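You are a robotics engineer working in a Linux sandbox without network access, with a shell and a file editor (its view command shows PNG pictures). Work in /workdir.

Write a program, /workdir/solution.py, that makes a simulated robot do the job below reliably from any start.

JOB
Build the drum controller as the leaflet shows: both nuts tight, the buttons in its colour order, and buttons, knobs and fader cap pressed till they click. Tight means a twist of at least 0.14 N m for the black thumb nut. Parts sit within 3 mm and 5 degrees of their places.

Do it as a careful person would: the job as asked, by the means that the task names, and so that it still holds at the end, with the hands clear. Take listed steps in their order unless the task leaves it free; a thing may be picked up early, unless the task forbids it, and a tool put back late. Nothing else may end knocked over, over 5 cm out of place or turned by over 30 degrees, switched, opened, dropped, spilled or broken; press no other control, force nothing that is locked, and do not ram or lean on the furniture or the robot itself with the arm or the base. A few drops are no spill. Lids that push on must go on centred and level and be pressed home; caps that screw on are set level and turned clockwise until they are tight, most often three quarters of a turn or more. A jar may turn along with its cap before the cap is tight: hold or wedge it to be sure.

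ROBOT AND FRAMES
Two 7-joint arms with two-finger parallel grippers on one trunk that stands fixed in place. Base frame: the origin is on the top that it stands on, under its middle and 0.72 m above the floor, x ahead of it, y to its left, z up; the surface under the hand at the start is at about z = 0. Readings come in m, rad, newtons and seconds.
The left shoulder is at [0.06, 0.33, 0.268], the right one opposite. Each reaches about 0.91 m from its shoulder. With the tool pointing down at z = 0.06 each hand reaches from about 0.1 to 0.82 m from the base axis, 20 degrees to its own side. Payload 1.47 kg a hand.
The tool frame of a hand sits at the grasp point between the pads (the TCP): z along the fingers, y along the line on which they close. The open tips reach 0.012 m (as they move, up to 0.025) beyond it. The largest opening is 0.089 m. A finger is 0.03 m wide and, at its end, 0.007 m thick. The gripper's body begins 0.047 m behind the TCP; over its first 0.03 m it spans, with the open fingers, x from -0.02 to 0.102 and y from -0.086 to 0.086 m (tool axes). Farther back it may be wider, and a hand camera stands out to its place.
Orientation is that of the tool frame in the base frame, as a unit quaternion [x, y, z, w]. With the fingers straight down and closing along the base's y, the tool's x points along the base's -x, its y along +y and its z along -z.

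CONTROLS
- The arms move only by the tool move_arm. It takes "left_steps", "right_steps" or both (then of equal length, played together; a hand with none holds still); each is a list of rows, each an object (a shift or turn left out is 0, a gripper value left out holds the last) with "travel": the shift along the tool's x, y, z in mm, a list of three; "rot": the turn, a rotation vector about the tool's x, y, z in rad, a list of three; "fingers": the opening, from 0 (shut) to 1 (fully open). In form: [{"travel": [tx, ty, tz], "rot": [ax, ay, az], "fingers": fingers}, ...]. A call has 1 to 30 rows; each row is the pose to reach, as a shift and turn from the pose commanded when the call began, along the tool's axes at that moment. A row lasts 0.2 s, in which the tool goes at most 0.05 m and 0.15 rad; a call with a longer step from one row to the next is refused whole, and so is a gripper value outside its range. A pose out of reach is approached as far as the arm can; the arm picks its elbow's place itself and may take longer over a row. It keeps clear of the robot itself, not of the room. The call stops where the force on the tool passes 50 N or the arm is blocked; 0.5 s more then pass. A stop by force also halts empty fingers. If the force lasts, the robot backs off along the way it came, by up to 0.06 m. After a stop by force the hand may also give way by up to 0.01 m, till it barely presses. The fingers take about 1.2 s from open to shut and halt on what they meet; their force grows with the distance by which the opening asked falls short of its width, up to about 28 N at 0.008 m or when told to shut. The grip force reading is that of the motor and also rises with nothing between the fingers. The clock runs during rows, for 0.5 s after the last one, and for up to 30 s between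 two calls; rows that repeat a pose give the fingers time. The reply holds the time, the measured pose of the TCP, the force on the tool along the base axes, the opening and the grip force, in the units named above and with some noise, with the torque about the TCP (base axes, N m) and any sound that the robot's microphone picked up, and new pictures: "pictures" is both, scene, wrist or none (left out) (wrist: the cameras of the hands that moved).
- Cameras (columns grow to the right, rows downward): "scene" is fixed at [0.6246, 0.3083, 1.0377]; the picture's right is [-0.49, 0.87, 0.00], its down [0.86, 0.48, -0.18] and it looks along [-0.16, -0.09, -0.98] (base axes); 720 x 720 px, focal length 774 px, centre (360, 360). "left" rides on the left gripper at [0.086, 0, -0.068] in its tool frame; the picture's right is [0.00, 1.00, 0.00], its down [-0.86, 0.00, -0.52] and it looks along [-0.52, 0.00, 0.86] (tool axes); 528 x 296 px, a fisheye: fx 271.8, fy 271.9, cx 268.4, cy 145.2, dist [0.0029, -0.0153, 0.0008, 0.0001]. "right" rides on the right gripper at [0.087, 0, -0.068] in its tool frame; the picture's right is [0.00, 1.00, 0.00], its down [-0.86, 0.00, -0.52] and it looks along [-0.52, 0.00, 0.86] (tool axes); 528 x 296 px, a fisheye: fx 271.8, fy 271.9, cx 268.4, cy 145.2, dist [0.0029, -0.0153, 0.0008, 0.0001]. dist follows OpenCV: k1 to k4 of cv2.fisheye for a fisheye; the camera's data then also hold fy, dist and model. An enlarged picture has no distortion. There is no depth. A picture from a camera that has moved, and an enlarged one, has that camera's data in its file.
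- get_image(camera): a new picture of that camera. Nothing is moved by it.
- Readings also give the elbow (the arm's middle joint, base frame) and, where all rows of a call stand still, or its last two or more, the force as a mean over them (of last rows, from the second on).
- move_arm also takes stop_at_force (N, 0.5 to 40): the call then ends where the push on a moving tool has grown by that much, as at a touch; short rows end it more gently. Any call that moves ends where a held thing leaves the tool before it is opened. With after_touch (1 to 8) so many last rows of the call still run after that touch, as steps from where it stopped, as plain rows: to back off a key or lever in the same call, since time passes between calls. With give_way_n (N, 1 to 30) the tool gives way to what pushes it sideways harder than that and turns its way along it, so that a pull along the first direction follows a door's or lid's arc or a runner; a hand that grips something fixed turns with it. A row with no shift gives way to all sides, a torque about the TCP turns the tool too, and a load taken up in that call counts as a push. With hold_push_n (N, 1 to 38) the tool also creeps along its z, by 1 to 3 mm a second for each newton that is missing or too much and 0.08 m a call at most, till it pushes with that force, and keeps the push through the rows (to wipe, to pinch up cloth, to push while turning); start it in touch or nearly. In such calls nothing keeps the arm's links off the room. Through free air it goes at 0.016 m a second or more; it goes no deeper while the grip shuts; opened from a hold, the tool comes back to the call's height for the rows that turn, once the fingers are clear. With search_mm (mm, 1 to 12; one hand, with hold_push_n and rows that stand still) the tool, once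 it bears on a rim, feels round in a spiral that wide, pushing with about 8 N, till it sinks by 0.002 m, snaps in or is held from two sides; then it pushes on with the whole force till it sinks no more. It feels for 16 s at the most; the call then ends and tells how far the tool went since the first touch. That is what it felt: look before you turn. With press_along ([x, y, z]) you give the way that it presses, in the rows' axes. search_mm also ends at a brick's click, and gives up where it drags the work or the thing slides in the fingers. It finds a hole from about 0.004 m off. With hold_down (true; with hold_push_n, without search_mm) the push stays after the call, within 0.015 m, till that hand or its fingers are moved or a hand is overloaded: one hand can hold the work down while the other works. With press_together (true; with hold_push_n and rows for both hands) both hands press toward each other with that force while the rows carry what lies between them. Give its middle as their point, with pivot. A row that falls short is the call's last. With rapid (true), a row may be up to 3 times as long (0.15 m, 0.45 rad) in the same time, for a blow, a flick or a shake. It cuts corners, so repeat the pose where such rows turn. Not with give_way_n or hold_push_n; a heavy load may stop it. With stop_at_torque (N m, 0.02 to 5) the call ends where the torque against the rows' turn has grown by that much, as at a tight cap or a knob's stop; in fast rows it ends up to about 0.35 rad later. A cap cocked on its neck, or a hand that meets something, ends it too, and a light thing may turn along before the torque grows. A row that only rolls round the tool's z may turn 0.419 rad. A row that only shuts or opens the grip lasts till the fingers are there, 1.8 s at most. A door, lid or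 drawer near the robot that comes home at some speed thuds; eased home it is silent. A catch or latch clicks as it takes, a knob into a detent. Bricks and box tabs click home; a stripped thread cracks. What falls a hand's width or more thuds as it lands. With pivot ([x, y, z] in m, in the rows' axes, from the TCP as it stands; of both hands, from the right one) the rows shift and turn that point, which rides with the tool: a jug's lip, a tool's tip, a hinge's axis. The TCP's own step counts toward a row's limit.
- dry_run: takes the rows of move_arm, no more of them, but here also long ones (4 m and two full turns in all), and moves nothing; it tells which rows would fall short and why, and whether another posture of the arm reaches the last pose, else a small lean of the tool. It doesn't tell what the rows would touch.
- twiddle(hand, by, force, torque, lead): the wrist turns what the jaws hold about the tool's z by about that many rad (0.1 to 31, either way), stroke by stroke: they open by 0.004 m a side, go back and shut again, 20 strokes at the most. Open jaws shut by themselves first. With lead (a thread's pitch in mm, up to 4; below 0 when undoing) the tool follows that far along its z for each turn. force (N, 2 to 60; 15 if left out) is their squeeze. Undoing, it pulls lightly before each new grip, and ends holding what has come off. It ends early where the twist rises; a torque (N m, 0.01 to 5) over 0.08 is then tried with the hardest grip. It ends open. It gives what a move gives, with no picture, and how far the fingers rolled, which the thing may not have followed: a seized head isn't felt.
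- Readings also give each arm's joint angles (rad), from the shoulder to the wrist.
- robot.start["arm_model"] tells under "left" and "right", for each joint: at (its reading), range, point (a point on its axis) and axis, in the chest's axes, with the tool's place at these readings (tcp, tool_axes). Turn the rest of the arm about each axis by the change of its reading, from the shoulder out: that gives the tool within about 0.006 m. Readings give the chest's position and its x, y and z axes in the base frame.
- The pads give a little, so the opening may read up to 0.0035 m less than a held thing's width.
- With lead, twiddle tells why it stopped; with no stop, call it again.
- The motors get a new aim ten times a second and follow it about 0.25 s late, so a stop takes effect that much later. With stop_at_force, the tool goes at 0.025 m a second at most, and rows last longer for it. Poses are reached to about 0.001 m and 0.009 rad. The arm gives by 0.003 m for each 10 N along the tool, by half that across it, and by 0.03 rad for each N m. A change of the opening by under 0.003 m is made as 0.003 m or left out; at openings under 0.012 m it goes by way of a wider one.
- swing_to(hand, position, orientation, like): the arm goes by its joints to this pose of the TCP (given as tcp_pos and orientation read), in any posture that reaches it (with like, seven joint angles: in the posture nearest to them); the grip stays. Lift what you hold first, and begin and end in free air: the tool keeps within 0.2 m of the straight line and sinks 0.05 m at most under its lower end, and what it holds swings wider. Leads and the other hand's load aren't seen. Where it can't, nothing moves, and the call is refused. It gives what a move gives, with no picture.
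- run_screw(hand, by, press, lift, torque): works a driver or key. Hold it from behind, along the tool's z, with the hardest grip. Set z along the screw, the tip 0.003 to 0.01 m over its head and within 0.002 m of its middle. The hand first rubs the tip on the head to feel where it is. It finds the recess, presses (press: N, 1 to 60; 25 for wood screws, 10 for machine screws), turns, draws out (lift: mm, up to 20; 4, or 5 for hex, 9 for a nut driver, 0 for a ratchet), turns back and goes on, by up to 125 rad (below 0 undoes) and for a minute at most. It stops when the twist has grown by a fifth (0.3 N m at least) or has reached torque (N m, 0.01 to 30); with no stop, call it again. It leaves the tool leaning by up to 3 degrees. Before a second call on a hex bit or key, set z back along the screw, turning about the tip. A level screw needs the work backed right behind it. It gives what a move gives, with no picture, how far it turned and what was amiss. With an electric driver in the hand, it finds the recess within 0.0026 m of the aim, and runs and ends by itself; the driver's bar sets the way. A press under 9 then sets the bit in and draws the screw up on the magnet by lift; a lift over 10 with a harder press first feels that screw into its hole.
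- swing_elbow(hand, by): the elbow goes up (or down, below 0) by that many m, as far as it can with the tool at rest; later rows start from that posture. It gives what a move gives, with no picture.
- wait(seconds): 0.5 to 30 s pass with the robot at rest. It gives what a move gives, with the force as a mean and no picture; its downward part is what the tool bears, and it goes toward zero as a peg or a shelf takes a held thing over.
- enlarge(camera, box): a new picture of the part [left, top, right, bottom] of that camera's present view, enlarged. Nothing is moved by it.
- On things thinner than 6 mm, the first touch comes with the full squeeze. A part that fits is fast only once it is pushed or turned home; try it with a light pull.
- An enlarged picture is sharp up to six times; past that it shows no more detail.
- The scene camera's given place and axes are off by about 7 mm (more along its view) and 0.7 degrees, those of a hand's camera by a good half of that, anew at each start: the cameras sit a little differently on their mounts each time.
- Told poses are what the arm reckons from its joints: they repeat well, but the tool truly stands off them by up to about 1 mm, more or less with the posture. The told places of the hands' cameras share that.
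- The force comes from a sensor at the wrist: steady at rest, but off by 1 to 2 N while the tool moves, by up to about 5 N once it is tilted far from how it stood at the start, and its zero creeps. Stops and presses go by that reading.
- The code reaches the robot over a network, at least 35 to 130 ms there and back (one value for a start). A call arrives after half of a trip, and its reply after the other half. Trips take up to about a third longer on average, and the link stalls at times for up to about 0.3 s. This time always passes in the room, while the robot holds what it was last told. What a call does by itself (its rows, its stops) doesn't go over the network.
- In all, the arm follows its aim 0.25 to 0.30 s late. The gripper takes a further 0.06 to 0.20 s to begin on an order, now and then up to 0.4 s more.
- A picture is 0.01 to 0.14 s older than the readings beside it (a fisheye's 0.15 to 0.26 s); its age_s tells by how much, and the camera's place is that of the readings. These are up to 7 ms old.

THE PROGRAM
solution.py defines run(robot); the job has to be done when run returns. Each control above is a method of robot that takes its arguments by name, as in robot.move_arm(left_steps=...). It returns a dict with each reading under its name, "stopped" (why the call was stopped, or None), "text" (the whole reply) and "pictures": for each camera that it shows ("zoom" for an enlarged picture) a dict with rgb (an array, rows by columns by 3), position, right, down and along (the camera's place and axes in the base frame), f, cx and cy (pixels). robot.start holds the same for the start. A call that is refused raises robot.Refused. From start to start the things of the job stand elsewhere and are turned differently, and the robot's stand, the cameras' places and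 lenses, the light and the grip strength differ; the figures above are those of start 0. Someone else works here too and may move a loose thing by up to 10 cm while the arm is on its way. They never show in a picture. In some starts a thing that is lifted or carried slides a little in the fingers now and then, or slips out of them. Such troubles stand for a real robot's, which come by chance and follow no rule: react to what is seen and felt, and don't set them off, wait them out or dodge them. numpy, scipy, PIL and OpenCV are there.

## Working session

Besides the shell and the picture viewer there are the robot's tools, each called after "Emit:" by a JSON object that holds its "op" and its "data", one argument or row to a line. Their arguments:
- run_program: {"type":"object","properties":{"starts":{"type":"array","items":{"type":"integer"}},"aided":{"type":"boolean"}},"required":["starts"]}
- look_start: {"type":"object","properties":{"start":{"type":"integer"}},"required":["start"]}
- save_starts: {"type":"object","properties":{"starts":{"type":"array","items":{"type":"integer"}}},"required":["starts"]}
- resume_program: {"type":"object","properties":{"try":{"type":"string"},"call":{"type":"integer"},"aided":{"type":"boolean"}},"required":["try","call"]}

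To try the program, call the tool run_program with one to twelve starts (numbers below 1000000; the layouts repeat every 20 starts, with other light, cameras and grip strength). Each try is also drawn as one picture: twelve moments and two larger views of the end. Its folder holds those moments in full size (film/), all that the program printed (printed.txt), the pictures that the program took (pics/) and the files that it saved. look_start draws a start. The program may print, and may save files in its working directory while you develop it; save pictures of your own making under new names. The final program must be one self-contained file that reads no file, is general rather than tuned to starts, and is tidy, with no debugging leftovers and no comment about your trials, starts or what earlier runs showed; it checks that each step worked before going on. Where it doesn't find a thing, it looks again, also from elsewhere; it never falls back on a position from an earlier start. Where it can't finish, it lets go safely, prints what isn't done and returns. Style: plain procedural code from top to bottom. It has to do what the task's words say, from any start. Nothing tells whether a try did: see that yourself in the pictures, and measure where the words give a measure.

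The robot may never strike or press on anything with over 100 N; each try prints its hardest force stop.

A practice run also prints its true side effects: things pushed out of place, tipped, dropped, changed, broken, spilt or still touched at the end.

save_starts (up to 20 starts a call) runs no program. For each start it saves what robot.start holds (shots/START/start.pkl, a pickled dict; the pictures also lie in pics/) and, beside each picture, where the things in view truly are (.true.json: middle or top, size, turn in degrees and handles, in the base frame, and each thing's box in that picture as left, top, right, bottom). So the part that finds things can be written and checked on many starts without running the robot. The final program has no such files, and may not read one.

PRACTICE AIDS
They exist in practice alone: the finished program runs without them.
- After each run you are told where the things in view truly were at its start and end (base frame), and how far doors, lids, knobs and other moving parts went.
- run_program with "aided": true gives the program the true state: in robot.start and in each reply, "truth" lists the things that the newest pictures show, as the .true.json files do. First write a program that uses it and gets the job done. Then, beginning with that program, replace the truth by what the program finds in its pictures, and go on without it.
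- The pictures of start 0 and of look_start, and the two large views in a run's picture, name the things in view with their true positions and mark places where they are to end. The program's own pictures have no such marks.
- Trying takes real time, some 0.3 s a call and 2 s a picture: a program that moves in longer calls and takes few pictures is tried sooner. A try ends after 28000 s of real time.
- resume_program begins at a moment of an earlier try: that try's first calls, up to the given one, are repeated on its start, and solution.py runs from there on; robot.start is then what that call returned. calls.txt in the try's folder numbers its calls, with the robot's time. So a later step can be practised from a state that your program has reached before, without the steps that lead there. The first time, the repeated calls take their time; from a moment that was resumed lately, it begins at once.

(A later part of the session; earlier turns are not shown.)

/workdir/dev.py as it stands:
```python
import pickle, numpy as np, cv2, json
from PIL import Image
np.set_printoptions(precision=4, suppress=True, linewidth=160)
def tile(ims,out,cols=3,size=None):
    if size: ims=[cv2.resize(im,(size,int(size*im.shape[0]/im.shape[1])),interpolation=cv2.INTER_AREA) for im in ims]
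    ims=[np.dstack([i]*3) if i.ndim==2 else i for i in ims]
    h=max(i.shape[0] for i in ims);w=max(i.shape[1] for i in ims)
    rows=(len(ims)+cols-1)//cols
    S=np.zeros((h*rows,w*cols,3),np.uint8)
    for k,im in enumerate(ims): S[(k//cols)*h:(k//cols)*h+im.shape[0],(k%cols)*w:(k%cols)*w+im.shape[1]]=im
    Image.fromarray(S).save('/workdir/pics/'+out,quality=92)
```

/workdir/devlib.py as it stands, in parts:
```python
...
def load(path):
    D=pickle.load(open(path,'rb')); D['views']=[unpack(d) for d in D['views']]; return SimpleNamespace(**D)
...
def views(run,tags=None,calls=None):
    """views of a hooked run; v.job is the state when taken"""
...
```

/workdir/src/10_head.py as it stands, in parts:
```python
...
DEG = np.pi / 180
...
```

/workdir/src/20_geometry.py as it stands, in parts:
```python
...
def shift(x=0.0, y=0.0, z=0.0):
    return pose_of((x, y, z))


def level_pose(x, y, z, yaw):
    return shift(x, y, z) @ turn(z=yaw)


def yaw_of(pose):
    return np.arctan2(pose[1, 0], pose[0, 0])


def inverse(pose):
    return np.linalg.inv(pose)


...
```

Emit:
{"op": "run_program", "data": {
  "starts": [72,73,74,75,76,77,78,79,80,81,82,83],
  "aided": true
}}

```text
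start 72: the program ran to its end; ended at 1505 s after 751 calls; force stops 0; side effects: none; picture: runs/027_start72/film.png
truly, at the start (base frame, m): controller case middle [0.489, 0.209, 0.035], turned -175.0 degrees; face plate middle [0.75, 0.23, 0.038], turned -175.0 degrees; black thumb nut middle [0.203, 0.319, 0.016], turned 10.0 degrees; black thumb nut middle [0.2, 0.208, 0.016], turned -139.0 degrees; red drum button middle [0.544, 0.418, 0.014], turned -13.0 degrees; red drum button middle [0.724, 0.43, 0.014], turned -130.0 degrees; yellow drum button middle [0.214, 0.14, 0.024], turned 68.0 degrees; white drum button middle [0.588, 0.351, 0.024], turned -175.0 degrees; blue drum button middle [0.291, 0.267, 0.024], turned -96.0 degrees; green drum button middle [0.241, 0.359, 0.024], turned -91.0 degrees; green drum button middle [0.353, 0.361, 0.024], turned -63.0 degrees; white drum button middle [0.29, 0.362, 0.024], turned 29.0 degrees; orange encoder knob middle [0.219, 0.263, 0.018], turned -54.0 degrees; orange encoder knob middle [0.342, 0.158, 0.018], turned -139.0 degrees; fader cap middle [0.299, 0.139, 0.017], turned -175.0 degrees; leaflet middle [0.537, -0.065, 0.133], turned 175.0 degrees
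truly, at the end (base frame, m): controller case middle [0.487, 0.209, 0.035], turned -176.0 degrees; face plate middle [0.488, 0.209, 0.06], turned -176.0 degrees; black thumb nut middle [0.392, 0.154, 0.055], turned 135.0 degrees; black thumb nut middle [0.59, 0.168, 0.055], turned -108.0 degrees; red drum button middle [0.547, 0.257, 0.045], turned 119.0 degrees; red drum button middle [0.506, 0.254, 0.045], turned -157.0 degrees; yellow drum button middle [0.464, 0.251, 0.045], turned 83.0 degrees; white drum button middle [0.422, 0.248, 0.045], turned 176.0 degrees; blue drum button middle [0.55, 0.215, 0.045], turned 166.0 degrees; green drum button middle [0.467, 0.209, 0.045], turned -174.0 degrees; green drum button middle [0.508, 0.212, 0.045], turned -142.0 degrees; white drum button middle [0.425, 0.206, 0.045], turned 2.0 degrees; orange encoder knob middle [0.509, 0.162, 0.059], turned 6.0 degrees; orange encoder knob middle [0.551, 0.165, 0.059], turned -76.0 degrees; fader cap middle [0.449, 0.158, 0.057], turned -176.0 degrees; blue work board middle [0.532, 0.238, 0.012], turned -175.0 degrees
Mishap: the button is no longer where it was.
The drum controller is built.

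start 73: the program ran to its end; ended at 1322 s after 697 calls; force stops 0; side effects: none; picture: runs/027_start73/film.png
truly, at the start (base frame, m): controller case middle [0.551, 0.135, 0.035], turned 169.0 degrees; face plate middle [0.808, 0.087, 0.038], turned 169.0 degrees; black thumb nut middle [0.308, 0.298, 0.016], turned 143.0 degrees; black thumb nut middle [0.416, 0.239, 0.016], turned 152.0 degrees; red drum button middle [0.27, 0.224, 0.024], turned -132.0 degrees; red drum button middle [0.838, 0.211, 0.024], turned 118.0 degrees; yellow drum button middle [0.552, 0.266, 0.024], turned 109.0 degrees; white drum button middle [0.685, 0.266, 0.024], turned -112.0 degrees; blue drum button middle [0.901, 0.194, 0.024], turned -85.0 degrees; green drum button middle [0.264, 0.144, 0.024], turned -172.0 degrees; green drum button middle [0.61, 0.282, 0.024], turned 124.0 degrees; white drum button middle [0.347, 0.193, 0.024], turned 154.0 degrees; orange encoder knob middle [0.459, 0.286, 0.018], turned -150.0 degrees; orange encoder knob middle [0.307, 0.337, 0.018], turned -7.0 degrees; fader cap middle [0.402, 0.009, 0.008], turned 60.0 degrees; leaflet middle [0.429, -0.171, 0.133], turned 172.0 degrees
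truly, at the end (base frame, m): controller case middle [0.551, 0.136, 0.035], turned 169.0 degrees; face plate middle [0.551, 0.136, 0.06], turned 170.0 degrees; black thumb nut middle [0.445, 0.107, 0.055], turned 98.0 degrees; black thumb nut middle [0.64, 0.07, 0.055], turned 166.0 degrees; red drum button middle [0.58, 0.175, 0.045], turned 167.0 degrees; red drum button middle [0.621, 0.167, 0.045], turned 43.0 degrees; yellow drum button middle [0.539, 0.183, 0.045], turned 101.0 degrees; white drum button middle [0.497, 0.19, 0.045], turned -132.0 degrees; blue drum button middle [0.614, 0.126, 0.045], turned -152.0 degrees; green drum button middle [0.531, 0.141, 0.045], turned -150.0 degrees; green drum button middle [0.572, 0.134, 0.045], turned 42.0 degrees; white drum button middle [0.49, 0.149, 0.045], turned 150.0 degrees; orange encoder knob middle [0.601, 0.077, 0.059], turned -114.0 degrees; orange encoder knob middle [0.56, 0.085, 0.059], turned 30.0 degrees; fader cap middle [0.501, 0.096, 0.057], turned -9.0 degrees; blue work board middle [0.6, 0.152, 0.012], turned 169.0 degrees
The drum controller is built.

start 74: the program ran to its end; ended at 1547 s after 749 calls; force stops 0; side effects: none; picture: runs/027_start74/film.png
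truly, at the start (base frame, m): controller case middle [0.496, 0.168, 0.035], turned 177.0 degrees; face plate middle [0.757, 0.153, 0.038], turned 177.0 degrees; black thumb nut middle [0.372, 0.288, 0.016], turned -40.0 degrees; black thumb nut middle [0.201, 0.255, 0.016], turned -147.0 degrees; red drum button middle [0.672, 0.286, 0.024], turned 117.0 degrees; red drum button middle [0.583, 0.292, 0.024], turned -93.0 degrees; yellow drum button middle [0.512, 0.281, 0.024], turned -90.0 degrees; white drum button middle [0.808, 0.288, 0.024], turned -101.0 degrees; blue drum button middle [0.271, 0.342, 0.024], turned 67.0 degrees; green drum button middle [0.375, 0.367, 0.014], turned 5.0 degrees; green drum button middle [0.522, 0.363, 0.014], turned 10.0 degrees; white drum button middle [0.261, 0.246, 0.024], turned -17.0 degrees; orange encoder knob middle [0.354, 0.186, 0.018], turned -112.0 degrees; orange encoder knob middle [0.139, 0.16, 0.009], turned -74.0 degrees; fader cap middle [0.279, 0.14, 0.017], turned -113.0 degrees; blue work board middle [0.542, 0.191, 0.012], turned 177.0 degrees
truly, at the end (base frame, m): controller case middle [0.495, 0.169, 0.035], turned 176.0 degrees; face plate middle [0.496, 0.17, 0.06], turned 176.0 degrees; black thumb nut middle [0.591, 0.114, 0.055], turned 22.0 degrees; black thumb nut middle [0.393, 0.128, 0.055], turned -134.0 degrees; red drum button middle [0.52, 0.212, 0.045], turned 40.0 degrees; red drum button middle [0.562, 0.209, 0.045], turned -171.0 degrees; yellow drum button middle [0.478, 0.215, 0.045], turned -102.0 degrees; white drum button middle [0.436, 0.218, 0.045], turned -107.0 degrees; blue drum button middle [0.559, 0.167, 0.045], turned -20.0 degrees; green drum button middle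 [0.475, 0.173, 0.045], turned -119.0 degrees; green drum button middle [0.517, 0.17, 0.045], turned -151.0 degrees; white drum button middle [0.433, 0.176, 0.045], turned -7.0 degrees; orange encoder knob middle [0.552, 0.117, 0.059], turned -65.0 degrees; orange encoder knob middle [0.51, 0.12, 0.059], turned 34.0 degrees; fader cap middle [0.45, 0.124, 0.057], turned -4.0 degrees; blue work board middle [0.543, 0.19, 0.012], turned 177.0 degrees
Mishap: the thumb nut is no longer where it was.
The drum controller is built.

start 75: the program ran to its end; ended at 1299 s after 674 calls; force stops 0; side effects: none; picture: runs/027_start75/film.png
truly, at the start (base frame, m): controller case middle [0.51, 0.153, 0.035], turned 176.0 degrees; face plate middle [0.771, 0.133, 0.038], turned 176.0 degrees; black thumb nut middle [0.317, 0.131, 0.016], turned -172.0 degrees; black thumb nut middle [0.217, 0.258, 0.016], turned 86.0 degrees; red drum button middle [0.407, 0.297, 0.024], turned 59.0 degrees; red drum button middle [0.742, 0.242, 0.024], turned -65.0 degrees; yellow drum button middle [0.469, 0.311, 0.024], turned -92.0 degrees; white drum button middle [0.628, 0.345, 0.014], turned 141.0 degrees; blue drum button middle [0.273, 0.223, 0.024], turned 178.0 degrees; green drum button middle [0.283, 0.315, 0.024], turned -85.0 degrees; green drum button middle [0.76, 0.328, 0.014], turned -172.0 degrees; white drum button middle [0.531, 0.274, 0.024], turned -116.0 degrees; orange encoder knob middle [0.362, 0.18, 0.018], turned -169.0 degrees; orange encoder knob middle [0.229, 0.218, 0.018], turned 83.0 degrees; fader cap middle [0.245, 0.123, 0.017], turned 149.0 degrees; leaflet middle [0.425, -0.137, 0.133], turned 169.0 degrees
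truly, at the end (base frame, m): controller case middle [0.51, 0.153, 0.035], turned 176.0 degrees; face plate middle [0.511, 0.153, 0.06], turned 175.0 degrees; black thumb nut middle [0.605, 0.098, 0.055], turned -145.0 degrees; black thumb nut middle [0.408, 0.113, 0.055], turned 83.0 degrees; red drum button middle [0.535, 0.195, 0.045], turned -17.0 degrees; red drum button middle [0.577, 0.191, 0.045], turned -152.0 degrees; yellow drum button middle [0.494, 0.198, 0.045], turned -112.0 degrees; white drum button middle [0.452, 0.202, 0.045], turned -14.0 degrees; blue drum button middle [0.574, 0.15, 0.045], turned 105.0 degrees; green drum button middle [0.49, 0.156, 0.045], turned -83.0 degrees; green drum button middle [0.532, 0.153, 0.045], turned 35.0 degrees; white drum button middle [0.448, 0.16, 0.045], turned -126.0 degrees; orange encoder knob middle [0.566, 0.101, 0.059], turned -106.0 degrees; orange encoder knob middle [0.525, 0.104, 0.059], turned 157.0 degrees; fader cap middle [0.465, 0.108, 0.057], turned 175.0 degrees; blue work board middle [0.557, 0.174, 0.012], turned 176.0 degrees
The drum controller is built.

start 76: the program ran to its end; ended at 1464 s after 774 calls; force stops 0; side effects: none; picture: runs/027_start76/film.png
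truly, at the start (base frame, m): controller case middle [0.455, 0.227, 0.035], turned -176.0 degrees; face plate middle [0.716, 0.245, 0.038], turned -176.0 degrees; black thumb nut middle [0.29, 0.407, 0.011], turned -177.0 degrees; black thumb nut middle [0.141, 0.182, 0.011], turned 102.0 degrees; red drum button middle [0.228, 0.287, 0.024], turned 152.0 degrees; red drum button middle [0.765, 0.404, 0.024], turned -71.0 degrees; yellow drum button middle [0.166, 0.401, 0.014], turned 12.0 degrees; white drum button middle [0.377, 0.425, 0.014], turned -6.0 degrees; blue drum button middle [0.551, 0.425, 0.014], turned 148.0 degrees; green drum button middle [0.316, 0.351, 0.024], turned -176.0 degrees; green drum button middle [0.494, 0.397, 0.024], turned -82.0 degrees; white drum button middle [0.224, 0.337, 0.024], turned 101.0 degrees; orange encoder knob middle [0.565, 0.371, 0.018], turned -88.0 degrees; orange encoder knob middle [0.185, 0.241, 0.018], turned -19.0 degrees; fader cap middle [0.361, 0.081, 0.007], turned 138.0 degrees; leaflet middle [0.521, -0.093, 0.133], turned -157.0 degrees
truly, at the end (base frame, m): controller case middle [0.455, 0.228, 0.035], turned -176.0 degrees; face plate middle [0.455, 0.228, 0.06], turned -176.0 degrees; black thumb nut middle [0.557, 0.186, 0.055], turned 100.0 degrees; black thumb nut middle [0.36, 0.173, 0.055], turned 131.0 degrees; red drum button middle [0.473, 0.273, 0.045], turned 65.0 degrees; red drum button middle [0.515, 0.276, 0.045], turned -161.0 degrees; yellow drum button middle [0.431, 0.271, 0.045], turned -126.0 degrees; white drum button middle [0.389, 0.268, 0.045], turned -105.0 degrees; blue drum button middle [0.518, 0.234, 0.045], turned -84.0 degrees; green drum button middle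 [0.434, 0.229, 0.045], turned 180.0 degrees; green drum button middle [0.476, 0.231, 0.045], turned -152.0 degrees; white drum button middle [0.392, 0.226, 0.045], turned 101.0 degrees; orange encoder knob middle [0.518, 0.184, 0.059], turned -54.0 degrees; orange encoder knob middle [0.476, 0.181, 0.059], turned 53.0 degrees; fader cap middle [0.417, 0.177, 0.057], turned -177.0 degrees; blue work board middle [0.498, 0.255, 0.012], turned -176.0 degrees
The drum controller is built.

start 77: the program did not end by itself; ended at 6549 s after 3931 calls; force stops 0; side effects: none; picture: runs/027_start77/film.png
truly, at the start (base frame, m): controller case middle [0.48, 0.207, 0.035], turned -178.0 degrees; face plate middle [0.742, 0.218, 0.038], turned -178.0 degrees; black thumb nut middle [0.23, 0.294, 0.016], turned 58.0 degrees; black thumb nut middle [0.241, 0.403, 0.007], turned 169.0 degrees; red drum button middle [0.71, 0.333, 0.024], turned -132.0 degrees; red drum button middle [0.456, 0.343, 0.024], turned -156.0 degrees; yellow drum button middle [0.207, 0.242, 0.024], turned 132.0 degrees; white drum button middle [0.695, 0.415, 0.014], turned -174.0 degrees; blue drum button middle [0.559, 0.409, 0.014], turned -5.0 degrees; green drum button middle [0.291, 0.331, 0.024], turned -148.0 degrees; green drum button middle [0.801, 0.369, 0.024], turned -173.0 degrees; white drum button middle [0.511, 0.332, 0.024], turned 168.0 degrees; orange encoder knob middle [0.124, 0.245, 0.009], turned 60.0 degrees; orange encoder knob middle [0.358, 0.345, 0.018], turned 106.0 degrees; fader cap middle [0.329, 0.146, 0.017], turned 49.0 degrees; leaflet middle [0.519, -0.073, 0.133], turned 172.0 degrees
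truly, at the end (base frame, m): controller case middle [0.48, 0.207, 0.035], turned -178.0 degrees; face plate middle [0.48, 0.206, 0.06], turned -177.0 degrees; black thumb nut middle [0.596, 0.404, 0.011], turned -4.0 degrees; black thumb nut middle [0.241, 0.403, 0.007], turned 169.0 degrees; red drum button middle [0.652, 0.324, 0.024], turned -132.0 degrees; red drum button middle [0.456, 0.343, 0.024], turned -156.0 degrees; yellow drum button middle [0.207, 0.242, 0.024], turned 132.0 degrees; white drum button middle [0.695, 0.415, 0.014], turned -174.0 degrees; blue drum button middle [0.559, 0.408, 0.014], turned -4.0 degrees; green drum button middle [0.291, 0.331, 0.024], turned -148.0 degrees; green drum button middle [0.801, 0.369, 0.024], turned -173.0 degrees; white drum button middle [0.511, 0.332, 0.024], turned 168.0 degrees; orange encoder knob middle [0.124, 0.245, 0.009], turned 60.0 degrees; orange encoder knob middle [0.358, 0.345, 0.018], turned 106.0 degrees; fader cap middle [0.329, 0.146, 0.017], turned 49.0 degrees; creased tea towel middle [0.782, -0.589, 0.16], its own corners [[1.001, -0.435, 0.16], [0.581, -0.456, 0.16], [0.573, -0.728, 0.162], [0.994, -0.707, 0.16]], 100% lying open
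truly, parts that move: black player clock key slides from 0 (shut) to 3 (open) mm: -0 at the start, -0 to -0 on the way, -0 at the end
Mishap: no black thumb nut was found.
Mishap: no black thumb nut was found.
Mishap: no black thumb nut was found.
Mishap: no black thumb nut was found.
Mishap: no black thumb nut was found.
Mishap: no black thumb nut was found.
WATCHDOG

start 78: the program ran to its end; ended at 1375 s after 683 calls; force stops 0; side effects: none; picture: runs/027_start78/film.png
truly, at the start (base frame, m): controller case middle [0.492, 0.111, 0.035], turned 174.0 degrees; face plate middle [0.752, 0.083, 0.038], turned 174.0 degrees; black thumb nut middle [0.25, 0.177, 0.016], turned 58.0 degrees; black thumb nut middle [0.198, 0.116, 0.016], turned -131.0 degrees; red drum button middle [0.238, 0.288, 0.024], turned 103.0 degrees; red drum button middle [0.72, 0.199, 0.024], turned -161.0 degrees; yellow drum button middle [0.318, 0.3, 0.024], turned -104.0 degrees; white drum button middle [0.293, 0.228, 0.024], turned -17.0 degrees; blue drum button middle [0.652, 0.294, 0.014], turned -42.0 degrees; green drum button middle [0.345, 0.224, 0.024], turned 69.0 degrees; green drum button middle [0.411, 0.318, 0.015], turned 133.0 degrees; white drum button middle [0.489, 0.22, 0.024], turned -53.0 degrees; orange encoder knob middle [0.549, 0.298, 0.009], turned -39.0 degrees; orange encoder knob middle [0.18, 0.189, 0.01], turned -90.0 degrees; fader cap middle [0.373, 0.006, 0.017], turned 53.0 degrees; leaflet middle [0.41, -0.179, 0.133], turned 166.0 degrees
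truly, at the end (base frame, m): controller case middle [0.49, 0.11, 0.035], turned 173.0 degrees; face plate middle [0.491, 0.109, 0.06], turned 173.0 degrees; black thumb nut middle [0.583, 0.05, 0.055], turned 96.0 degrees; black thumb nut middle [0.386, 0.075, 0.055], turned -117.0 degrees; red drum button middle [0.517, 0.15, 0.045], turned 30.0 degrees; red drum button middle [0.559, 0.145, 0.045], turned 110.0 degrees; yellow drum button middle [0.475, 0.156, 0.045], turned -159.0 degrees; white drum button middle [0.434, 0.161, 0.045], turned -10.0 degrees; blue drum button middle [0.553, 0.104, 0.045], turned -86.0 degrees; green drum button middle [0.512, 0.109, 0.045], turned 0.0 degrees; green drum button middle [0.47, 0.114, 0.045], turned 114.0 degrees; white drum button middle [0.428, 0.119, 0.045], turned -46.0 degrees; orange encoder knob middle [0.544, 0.055, 0.059], turned -100.0 degrees; orange encoder knob middle [0.502, 0.06, 0.059], turned 26.0 degrees; fader cap middle [0.443, 0.068, 0.057], turned 173.0 degrees; blue work board middle [0.539, 0.131, 0.012], turned 174.0 degrees
The drum controller is built.

start 79: the program ran to its end; ended at 1766 s after 945 calls; force stops 0; side effects: none; picture: runs/027_start79/film.png
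truly, at the start (base frame, m): controller case middle [0.497, 0.154, 0.035], turned 175.0 degrees; face plate middle [0.758, 0.13, 0.038], turned 175.0 degrees; black thumb nut middle [0.474, 0.341, 0.009], turned 168.0 degrees; black thumb nut middle [0.298, 0.362, 0.007], turned -45.0 degrees; red drum button middle [0.245, 0.262, 0.024], turned 46.0 degrees; red drum button middle [0.603, 0.276, 0.024], turned -123.0 degrees; yellow drum button middle [0.325, 0.213, 0.024], turned 27.0 degrees; white drum button middle [0.542, 0.28, 0.024], turned -5.0 degrees; blue drum button middle [0.677, 0.341, 0.014], turned 170.0 degrees; green drum button middle [0.314, 0.139, 0.024], turned 45.0 degrees; green drum button middle [0.821, 0.317, 0.014], turned -7.0 degrees; white drum button middle [0.396, 0.295, 0.024], turned -42.0 degrees; orange encoder knob middle [0.365, 0.366, 0.01], turned 161.0 degrees; orange encoder knob middle [0.215, 0.206, 0.018], turned -160.0 degrees; fader cap middle [0.347, 0.079, 0.017], turned -60.0 degrees; leaflet middle [0.461, -0.157, 0.133], turned 179.0 degrees
truly, at the end (base frame, m): controller case middle [0.496, 0.154, 0.035], turned 174.0 degrees; face plate middle [0.496, 0.154, 0.06], turned 174.0 degrees; black thumb nut middle [0.59, 0.096, 0.055], turned -107.0 degrees; black thumb nut middle [0.393, 0.117, 0.055], turned -165.0 degrees; red drum button middle [0.245, 0.262, 0.024], turned 46.0 degrees; red drum button middle [0.603, 0.276, 0.024], turned -123.0 degrees; yellow drum button middle [0.433, 0.162, 0.045], turned 34.0 degrees; white drum button middle [0.683, 0.261, 0.024], turned -26.0 degrees; blue drum button middle [0.559, 0.15, 0.045], turned 147.0 degrees; green drum button middle [0.517, 0.154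, 0.045], turned 29.0 degrees; green drum button middle [0.475, 0.158, 0.045], turned -114.0 degrees; white drum button middle [0.263, 0.095, 0.024], turned 69.0 degrees; orange encoder knob middle [0.365, 0.366, 0.01], turned 161.0 degrees; orange encoder knob middle [0.215, 0.206, 0.018], turned -160.0 degrees; fader cap middle [0.347, 0.079, 0.017], turned -60.0 degrees; leaflet middle [0.461, -0.157, 0.133], turned 179.0 degrees
Mishap: the face plate did not go over the studs.
Mishap: the button did not click.
Mishap: the place of the button is out of reach.
Mishap: the place of the button is out of reach.
Mishap: the place of the button is out of reach.
Mishap: the place of the button is out of reach.
Mishap: the place of the button is out of reach.
Mishap: the place of the button is out of reach.
Mishap: the place of the button is out of reach.
Not done: fit the white button; fit the red button; fit the red button; fit the yellow button; fit the white button; fit the orange knob; fit the orange knob; fit the black fader cap; check the finished controller.

start 80: the program ran to its end; ended at 1180 s after 578 calls; force stops 0; side effects: none; picture: runs/027_start80/film.png
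truly, at the start (base frame, m): controller case middle [0.51, 0.133, 0.035], turned 175.0 degrees; face plate middle [0.771, 0.11, 0.038], turned 175.0 degrees; black thumb nut middle [0.326, 0.337, 0.011], turned 176.0 degrees; black thumb nut middle [0.352, 0.123, 0.016], turned 65.0 degrees; red drum button middle [0.467, 0.297, 0.024], turned -108.0 degrees; red drum button middle [0.798, 0.261, 0.024], turned -152.0 degrees; yellow drum button middle [0.308, 0.209, 0.024], turned 6.0 degrees; white drum button middle [0.642, 0.274, 0.024], turned 155.0 degrees; blue drum button middle [0.588, 0.287, 0.024], turned 10.0 degrees; green drum button middle [0.384, 0.289, 0.024], turned 21.0 degrees; green drum button middle [0.695, 0.278, 0.024], turned -141.0 degrees; white drum button middle [0.512, 0.266, 0.024], turned 175.0 degrees; orange encoder knob middle [0.208, 0.117, 0.018], turned 126.0 degrees; orange encoder knob middle [0.236, 0.231, 0.018], turned 108.0 degrees; fader cap middle [0.355, 0.04, 0.017], turned -129.0 degrees; leaflet middle [0.387, -0.169, 0.133], turned 169.0 degrees
truly, at the end (base frame, m): controller case middle [0.51, 0.134, 0.035], turned 175.0 degrees; face plate middle [0.51, 0.133, 0.06], turned 175.0 degrees; black thumb nut middle [0.407, 0.095, 0.055], turned 161.0 degrees; black thumb nut middle [0.604, 0.076, 0.055], turned 87.0 degrees; red drum button middle [0.577, 0.171, 0.045], turned 163.0 degrees; red drum button middle [0.536, 0.175, 0.045], turned 170.0 degrees; yellow drum button middle [0.494, 0.179, 0.045], turned -45.0 degrees; white drum button middle [0.452, 0.183, 0.045], turned 149.0 degrees; blue drum button middle [0.573, 0.129, 0.045], turned -85.0 degrees; green drum button middle [0.532, 0.133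, 0.045], turned -53.0 degrees; green drum button middle [0.49, 0.137, 0.045], turned -153.0 degrees; white drum button middle [0.448, 0.141, 0.045], turned 164.0 degrees; orange encoder knob middle [0.565, 0.08, 0.059], turned -149.0 degrees; orange encoder knob middle [0.523, 0.084, 0.059], turned 170.0 degrees; fader cap middle [0.464, 0.09, 0.057], turned -5.0 degrees; blue work board middle [0.557, 0.154, 0.012], turned 175.0 degrees
The drum controller is built.

start 81: the program ran to its end; ended at 1264 s after 670 calls; force stops 0; side effects: none; picture: runs/027_start81/film.png
truly, at the start (base frame, m): controller case middle [0.465, 0.163, 0.035], turned 179.0 degrees; face plate middle [0.727, 0.161, 0.038], turned 179.0 degrees; black thumb nut middle [0.235, 0.294, 0.016], turned 99.0 degrees; black thumb nut middle [0.244, 0.178, 0.016], turned -133.0 degrees; red drum button middle [0.396, 0.297, 0.024], turned 179.0 degrees; red drum button middle [0.738, 0.271, 0.024], turned 113.0 degrees; yellow drum button middle [0.181, 0.329, 0.024], turned -144.0 degrees; white drum button middle [0.531, 0.366, 0.014], turned -173.0 degrees; blue drum button middle [0.585, 0.273, 0.024], turned 66.0 degrees; green drum button middle [0.111, 0.169, 0.015], turned 58.0 degrees; green drum button middle [0.519, 0.284, 0.024], turned 74.0 degrees; white drum button middle [0.756, 0.327, 0.024], turned 163.0 degrees; orange encoder knob middle [0.188, 0.251, 0.018], turned -104.0 degrees; orange encoder knob middle [0.445, 0.303, 0.018], turned 1.0 degrees; fader cap middle [0.334, 0.027, 0.011], turned -34.0 degrees; leaflet middle [0.586, -0.125, 0.133], turned -178.0 degrees
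truly, at the end (base frame, m): controller case middle [0.465, 0.163, 0.035], turned 179.0 degrees; face plate middle [0.464, 0.163, 0.06], turned 179.0 degrees; black thumb nut middle [0.365, 0.117, 0.055], turned 86.0 degrees; black thumb nut middle [0.563, 0.114, 0.055], turned -112.0 degrees; red drum button middle [0.528, 0.206, 0.045], turned 97.0 degrees; red drum button middle [0.486, 0.206, 0.045], turned 41.0 degrees; yellow drum button middle [0.444, 0.207, 0.045], turned 135.0 degrees; white drum button middle [0.401, 0.165, 0.045], turned 126.0 degrees; blue drum button middle [0.527, 0.164, 0.045], turned -33.0 degrees; green drum button middle [0.443, 0.165, 0.045], turned 126.0 degrees; green drum button middle [0.485, 0.164, 0.045], turned -4.0 degrees; white drum button middle [0.402, 0.207, 0.045], turned 147.0 degrees; orange encoder knob middle [0.482, 0.115, 0.059], turned -36.0 degrees; orange encoder knob middle [0.524, 0.114, 0.059], turned 41.0 degrees; fader cap middle [0.422, 0.116, 0.057], turned -1.0 degrees; blue work board middle [0.51, 0.188, 0.012], turned 179.0 degrees
The drum controller is built.

start 82: the program ran to its end; ended at 1416 s after 728 calls; force stops 0; side effects: none; picture: runs/027_start82/film.png
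truly, at the start (base frame, m): controller case middle [0.492, 0.131, 0.035], turned -104.0 degrees; face plate middle [0.713, 0.113, 0.038], turned 171.0 degrees; black thumb nut middle [0.149, 0.245, 0.011], turned 81.0 degrees; black thumb nut middle [0.254, 0.153, 0.016], turned -6.0 degrees; red drum button middle [0.264, 0.234, 0.024], turned 117.0 degrees; red drum button middle [0.752, 0.255, 0.024], turned 134.0 degrees; yellow drum button middle [0.322, 0.304, 0.024], turned 19.0 degrees; white drum button middle [0.387, 0.22, 0.024], turned -45.0 degrees; blue drum button middle [0.651, 0.273, 0.024], turned 62.0 degrees; green drum button middle [0.22, 0.3, 0.024], turned -129.0 degrees; green drum button middle [0.517, 0.34, 0.014], turned -176.0 degrees; white drum button middle [0.467, 0.289, 0.024], turned 171.0 degrees; orange encoder knob middle [0.35, 0.162, 0.018], turned -79.0 degrees; orange encoder knob middle [0.263, 0.355, 0.018], turned -179.0 degrees; fader cap middle [0.346, 0.072, 0.017], turned -139.0 degrees; leaflet middle [0.569, -0.16, 0.133], turned 165.0 degrees
truly, at the end (base frame, m): controller case middle [0.49, 0.13, 0.035], turned -105.0 degrees; face plate middle [0.49, 0.13, 0.06], turned -105.0 degrees; black thumb nut middle [0.51, 0.022, 0.055], turned 126.0 degrees; black thumb nut middle [0.562, 0.213, 0.055], turned -63.0 degrees; red drum button middle [0.465, 0.202, 0.045], turned 129.0 degrees; red drum button middle [0.453, 0.162, 0.045], turned -143.0 degrees; yellow drum button middle [0.442, 0.121, 0.045], turned 17.0 degrees; white drum button middle [0.471, 0.07, 0.045], turned 23.0 degrees; blue drum button middle [0.505, 0.191, 0.045], turned -8.0 degrees; green drum button middle [0.483, 0.11, 0.045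], turned -94.0 degrees; green drum button middle [0.494, 0.151, 0.045], turned -11.0 degrees; white drum button middle [0.431, 0.081, 0.045], turned 111.0 degrees; orange encoder knob middle [0.552, 0.175, 0.059], turned -135.0 degrees; orange encoder knob middle [0.541, 0.135, 0.059], turned 78.0 degrees; fader cap middle [0.525, 0.077, 0.057], turned -105.0 degrees; blue work board middle [0.504, 0.173, 0.012], turned 171.0 degrees
The drum controller is built.

start 83: the program ran to its end; ended at 1267 s after 650 calls; force stops 0; side effects: none; picture: runs/027_start83/film.png
truly, at the start (base frame, m): controller case middle [0.513, 0.127, 0.035], turned 174.0 degrees; face plate middle [0.773, 0.098, 0.038], turned 174.0 degrees; black thumb nut middle [0.335, 0.265, 0.016], turned -47.0 degrees; black thumb nut middle [0.193, 0.22, 0.007], turned 104.0 degrees; red drum button middle [0.479, 0.254, 0.024], turned 0.0 degrees; red drum button middle [0.864, 0.199, 0.024], turned -162.0 degrees; yellow drum button middle [0.217, 0.129, 0.024], turned 165.0 degrees; white drum button middle [0.752, 0.244, 0.024], turned 68.0 degrees; blue drum button middle [0.577, 0.254, 0.024], turned 174.0 degrees; green drum button middle [0.273, 0.183, 0.024], turned -173.0 degrees; green drum button middle [0.68, 0.256, 0.024], turned -10.0 degrees; white drum button middle [0.23, 0.276, 0.024], turned 55.0 degrees; orange encoder knob middle [0.374, 0.182, 0.018], turned -156.0 degrees; orange encoder knob middle [0.27, 0.321, 0.018], turned 110.0 degrees; fader cap middle [0.442, 0.03, 0.017], turned 47.0 degrees; leaflet middle [0.481, -0.151, 0.133], turned -179.0 degrees
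truly, at the end (base frame, m): controller case middle [0.513, 0.127, 0.035], turned 174.0 degrees; face plate middle [0.514, 0.126, 0.06], turned 174.0 degrees; black thumb nut middle [0.607, 0.069, 0.055], turned -26.0 degrees; black thumb nut middle [0.41, 0.089, 0.055], turned 55.0 degrees; red drum button middle [0.581, 0.163, 0.045], turned -88.0 degrees; red drum button middle [0.539, 0.168, 0.045], turned 135.0 degrees; yellow drum button middle [0.498, 0.172, 0.045], turned 155.0 degrees; white drum button middle [0.456, 0.177, 0.045], turned 62.0 degrees; blue drum button middle [0.577, 0.122, 0.045], turned 83.0 degrees; green drum button middle [0.493, 0.13, 0.045], turned -159.0 degrees; green drum button middle [0.535, 0.126, 0.045], turned -87.0 degrees; white drum button middle [0.452, 0.135, 0.045], turned 52.0 degrees; orange encoder knob middle [0.568, 0.073, 0.059], turned -101.0 degrees; orange encoder knob middle [0.526, 0.077, 0.059], turned 139.0 degrees; fader cap middle [0.467, 0.083, 0.057], turned 174.0 degrees; blue work board middle [0.561, 0.147, 0.012], turned 174.0 degrees
The drum controller is built.
```

```bash
cd /workdir; grep -v "fit_loose_plate" runs/027_start77/log.txt | cut -c1-175 | head -85
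```

```text
   0    0.0  look_around 
   6    9.3   calibrate_camera 
  51   67.7   locate_plate 
  54   72.8   take_stock 
  60   99.0    inspect -> (0.87) green button [802. 369.  24.] t0 s0.87 [green drum button e[0.69 0.28 0.3 ] t0]
  66  108.3    inspect -> (0.90) red button [710. 333.  24.] t0 s0.81 [red drum button e[0.05 0.41 0.3 ] t0]
  75  122.5    inspect -> (0.73) white button [695. 415.  14.] t81 s0.62 [white drum button e[0.01 0.35 0.28] t81]
  86  138.1    inspect -> (0.51) blue button [562. 410.  16.] t72 s0.19 [blue drum button e[2.66 0.72 2.41] t82]
  94  148.8    inspect -> (0.88) white button [511. 332.  24.] t0 s0.79 [white drum button e[-0.05 -0.15  0.3 ] t0]
 100  157.2    inspect -> (0.93) red button [456. 343.  24.] t0 s0.90 [red drum button e[ 0.43 -0.29  0.3 ] t0]
 106  166.2    inspect -> (0.69) orange knob [358. 345.  18.] t0 s0.81 [orange encoder knob e[ 0.2   0.25 -0.45] t0]
 112  176.0    inspect -> (0.72) black fader cap [330. 146.  16.] t0 s0.65 [fader cap e[ 0.82  0.13 -0.5 ] t0]
 118  187.0    inspect -> (0.92) green button [292. 330.  24.] t0 s0.88 [green drum button e[ 0.91 -0.53  0.3 ] t0]
 127  202.8    inspect -> (0.62) black thumb nut [241. 403.  15.] t178 s0.28 [black thumb nut e[-0.08  0.15  8.19] t180]
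 133  210.5    inspect -> (0.81) black thumb nut [230. 294.  16.] t0 s0.65 [black thumb nut e[ 0.18 -0.36 -0.03] t0]
 139  217.7    inspect -> (0.74) yellow button [208. 242.  24.] t0 s0.75 [yellow drum button e[ 0.74 -0.23  0.3 ] t0]
 145  224.8    inspect -> (0.78) orange knob [124. 244.   9.] t0 s0.80 [orange encoder knob e[ 0.02 -0.53 -0.45] t0]
 156  240.5    inspect -> (0.47) black fader cap [187. 426.  21.] t86 s0.08 
 165  253.7    inspect -> (0.36) black fader cap [216. 448.  10.] t27 s0.10 
 174  270.3    inspect -> (0.32) black thumb nut [241. 403.   7.] t178 s0.72 [black thumb nut e[ 0.14  0.38 -0.41] t180]
 174  270.3   take_stock -> 12 parts
 174  270.3  lay_plate 
 174  270.3   take_plate 
 184  288.8   lower_plate 
 213  319.5   locate_plate 
 216  323.2  fit_small_part ======== black thumb nut [-99.  48.] real 467
 216  323.2   search_parts 
 217  331.3    look_at_work 
 220  334.1     fit_plate -> 0.90 [-0.15 -0.14  0.07] [0.   0.   0.01]
 247  375.2    take_stock 
 258  400.7     inspect -> (0.81) red button [681. 339.  24.] t0 s0.03 [red drum button e[28.98 14.73  0.3 ] t0]
 267  416.0     inspect -> (0.71) white button [695. 414.  16.] t84 s0.32 [white drum button e[ 0.06 -0.62  1.71] t81]
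 274  426.7     inspect -> (0.91) red button [653. 324.  24.] t0 s0.88 [red drum button e[0.67 0.22 0.3 ] t0]
 285  443.5     inspect -> (0.51) blue button [561. 410.  16.] t73 s0.19 [blue drum button e[2.46 0.58 2.26] t82]
 295  459.4     inspect -> (0.72) black thumb nut [242. 403.  16.] t179 s0.29 [black thumb nut e[0.6  0.15 8.86] t180]
 305  479.6     inspect -> (0.46) black fader cap [805. 269.  17.] t94 s0.30 
 317  498.1     inspect -> (0.41) white button [696. -13.  10.] t77 s0.03 
 326  516.9     inspect -> (0.41) black fader cap [806. 212.  19.] t27 s0.26 
 336  533.0     inspect -> (0.39) black fader cap [213. 423.   7.] t88 s-0.04 [black thumb nut e[-28.4   19.98   0.08] t180]
 349  552.0     inspect -> (0.38) black fader cap [670. 263.  16.] t90 s0.29 
 359  568.1     inspect -> (0.37) black fader cap [ 80. 441.   7.] t89 s0.10 
 369  583.1     inspect -> (0.35) white button [215. 360.  24.] t0 s0.07 
 379  597.1     inspect -> (0.35) white button [571. 408.  23.] t85 s0.11 [blue drum button e[12.4  -0.58  8.57] t82]
 388  610.0     inspect -> (0.34) white button [449. 368.  26.] t162 s0.10 [red drum button e[-6.64 24.67  2.31] t0]
 398  626.3     inspect -> (0.34) white button [753. 401.  24.] t75 s0.04 
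 409  643.1     inspect -> (0.30) white button [406.  28.  14.] t172 s0.03 
 419  660.2     inspect -> (0.29) white button [249. 380.  23.] t77 s0.06 [black thumb nut e[  8.23 -22.9   15.98] t180]
 433  682.6     inspect -> (0.27) black fader cap [672. 212.  17.] t94 s0.17 
 443  696.5     inspect -> (0.25) black fader cap [955. 456.   5.] t96 s0.07 
 443  696.5    take_stock -> 10 parts
 443  696.5    spot_on_plate 
 452  729.6    inspect -> (0.37) black fader cap [628. 279.  71.] t8 s0.18 
 461  743.2    inspect -> (0.34) black fader cap [367. 147.  10.] t93 s0.10 [fader cap e[37.61  0.51 -6.77] t0]
 471  759.0     REFUSED swing_to it found no way there; nothing moved
 473  760.2     REFUSED swing_to it found no way there; nothing moved
 475  761.2     REFUSED swing_to it found no way there; nothing moved
 477  762.3     REFUSED swing_to it found no way there; nothing moved
 478  762.3     REFUSED swing_to it found no way there; nothing moved
 482  767.8    inspect -> (0.33) black fader cap [370. 269.  23.] t92 s0.20 
 482  767.8    spot_on_plate 
 493  798.8    inspect -> (0.29) blue button [359. 205.  61.] t73 s0.14 
 503  813.6    inspect -> (0.29) blue button [361. 211.  59.] t87 s0.09 
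 513  826.8    inspect -> (0.29) blue button [633. 218.  80.] t12 s0.06 
 513  826.8    spot_on_plate 
 524  850.8    inspect -> (0.39) white button [583. 145.  27.] t87 s0.05 
 534  864.7    inspect -> (0.38) white button [433. 146.  16.] t66 s-0.02 
 544  880.0    inspect -> (0.38) white button [389. 144.  66.] t90 s0.11 
 584  946.6    inspect -> (0.84) white button [695. 414.  16.] t81 s0.22 [white drum button e[ 0.32 -1.08  2.38] t81]
 595  962.2    inspect -> (0.55) blue button [562. 410.  17.] t75 s0.20 [blue drum button e[2.73 0.78 2.65] t82]
 606  978.6    inspect -> (0.63) black thumb nut [241. 403.  15.] t177 s0.28 [black thumb nut e[ 0.13 -0.04  8.42] t180]
 617  994.6    inspect -> (0.50) black fader cap [ 82. 442.   8.] t162 s0.19 
 627 1008.3    inspect -> (0.53) black thumb nut [ 27. 413.   8.] t26 s0.12 
 627 1008.3    inspect -> (0.44) black fader cap [1117.   91.    8.] t0 s0.00 
 640 1034.2    inspect -> (0.38) black fader cap [670. 264.  16.] t92 s0.33 
 651 1050.4    inspect -> (0.37) black fader cap [130. 438.  12.] t89 s0.23 
 661 1071.0    inspect -> (0.36) black fader cap [805. 269.  17.] t92 s0.29 
 673 1091.4    inspect -> (0.33) white button [634.  -7.  14.] t74 s0.04 
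 683 1108.1    inspect -> (0.33) black fader cap [116. 433.  12.] t89 s0.16 
 689 1116.4    inspect -> (0.33) black fader cap [179. 450.   8.] t0 s0.24 
 689 1116.4    inspect -> (0.32) white button [1110.   68.   14.] t81 s0.00 
 699 1132.5    inspect -> (0.32) white button [465.  21.   9.] t87 s0.08 
 710 1151.3    inspect -> (0.31) black fader cap [231. 430.  17.] t90 s0.15 [black thumb nut e[-10.47  27.12   9.77] t180]
 719 1163.8    inspect -> (0.31) white button [212. 368.  24.] t79 s0.06 
 728 1178.9    inspect -> (0.30) white button [244. 379.  24.] t0 s0.05 [black thumb nut e[  2.88 -24.14  17.3 ] t180]
 740 1196.8    inspect -> (0.30) white button [661.  -7.  11.] t74 s0.03 
```

```bash
cd /workdir && cat > exp/g6.py <<'E'
from devlib import *
for pat in ('018*','019*','027*'):
  for run in sorted(glob.glob('/workdir/runs/'+pat)):
    name=run.split('/')[-1]
    if not glob.glob(run+'/data.pkl'): print(name,'no data'); continue
    s=int(name.split('start')[1].split('_')[0])
    job=next(views(name,('look_closely',))).job
    T=json.load(open(glob.glob(f'/workdir/shots/{s%20}/pics/*scene*.true.json')[0]))['things']; pl=[t for t in T if t['name']=='face plate'][0]
    tb=level_pose(*pl['centre'][:2],0.009,pl['yaw']*DEG)@shift(0.217,-0.025)
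    e=inverse(tb)@job.board; print(name,(e[:2,3]*1e3).round(),(yaw_of(e)/DEG).round(1),job.board_rgb)
E
PYTHONWARNINGS=ignore timeout 570 python3 -c "exec(open('exp/g6.py').read())"; ls runs/027_start77 runs/027_start77/pics | head -30; ls runs/027_start77/pics | wc -l
```

```text
018_start40 [ 0. -0.] 0.1 [ 93.5312 116.125  143.2637]
018_start41 [1. 2.] 0.5 [ 96.0972 117.707  138.4688]
018_start42 [ 0. -1.] -0.3 [111.     134.6577 159.7676]
018_start43 [-1. -0.] -0.3 [ 84.7783 109.8926 143.4609]
018_start44 [-0.  1.] 0.2 [103.8169 127.     152.9062]
018_start45 [-1.  2.] 0.6 [ 91.0474 113.5283 135.2861]
018_start46 [1. 0.] -0.2 [ 97.6016 115.6836 135.8652]
018_start47 [ 0. -0.] -0.1 [ 74.4375  92.2207 110.    ]
018_start48 [ 0. -1.] -0.1 [107.2021 130.9961 160.2188]
018_start49 [-0. -1.] -0.3 [119.7954 150.     187.8921]
019_start42 [ 0. -1.] -0.3 [111.2207 134.8862 159.9375]
019_start45 [-0.  2.] 0.6 [ 91.0186 113.2617 135.0469]
019_start50 [-1. -2.] -0.6 [ 93.4023 115.1133 143.1602]
019_start51 [ 1. -1.] 0.2 [ 96.9375 121.     145.373 ]
019_start52 [-0. -1.] -0.4 [ 94.585  123.0576 150.541 ]
019_start53 [-0.  1.] 0.4 [108.6016 133.375  158.7559]
019_start54 [-0. -1.] -0.3 [ 94.5273 115.5405 137.5   ]
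019_start55 [ 1. -1.] -0.4 [ 99.3213 120.375  146.375 ]
019_start56 [ 1. -1.] -0.1 [ 97.4727 119.3008 144.9424]
019_start57 [0. 2.] 0.3 [110.75   138.6572 173.1543]
019_start58 [ 0. -0.] -0.2 [120.8008 147.3145 175.0312]
019_start59 [-0. -1.] -0.3 [ 91.9917 114.4761 135.3213]
027_start72 [ 0. -1.] -0.4 [115.2188 139.7314 172.8984]
027_start73 [0. 2.] 0.4 [ 94.6562 127.1875 165.1562]
027_start74 [-2. -2.] -0.3 [ 95.9609 124.6904 156.5312]
027_start75 [ 0. -2.] -0.3 [ 99.7627 117.4229 134.1094]
027_start76 [-0. -1.] -0.1 [107.5444 129.0005 155.    ]
027_start77 no data
027_start78 [-0. -0.] -0.1 [104.7129 124.3838 145.3379]
027_start79 [ 1. -0.] -0.3 [116.2617 144.9023 176.5273]
027_start80 [-0. -0.] 0.0 [ 89.9688 110.1875 135.0781]
027_start81 [1. 2.] 0.4 [102.     126.5    148.7188]
027_start82 [-0. -1.] -0.5 [ 91.5   112.793 137.875]
027_start83 [ 0. -1.] -0.3 [ 89.9023 118.3848 150.    ]
runs/027_start77:
calls.txt
film
film.png
log.txt
pics
printed.txt
solution.py

runs/027_start77/pics:
000_left.json
000_left.png
000_right.json
000_right.png
000_scene.json
000_scene.png
003_scene.json
003_scene.png
007_zoom.json
007_zoom.png
011_zoom.json
011_zoom.png
014_zoom.json
014_zoom.png
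018_zoom.json
018_zoom.png
022_zoom.json
022_zoom.png
025_zoom.json
025_zoom.png
2236
```

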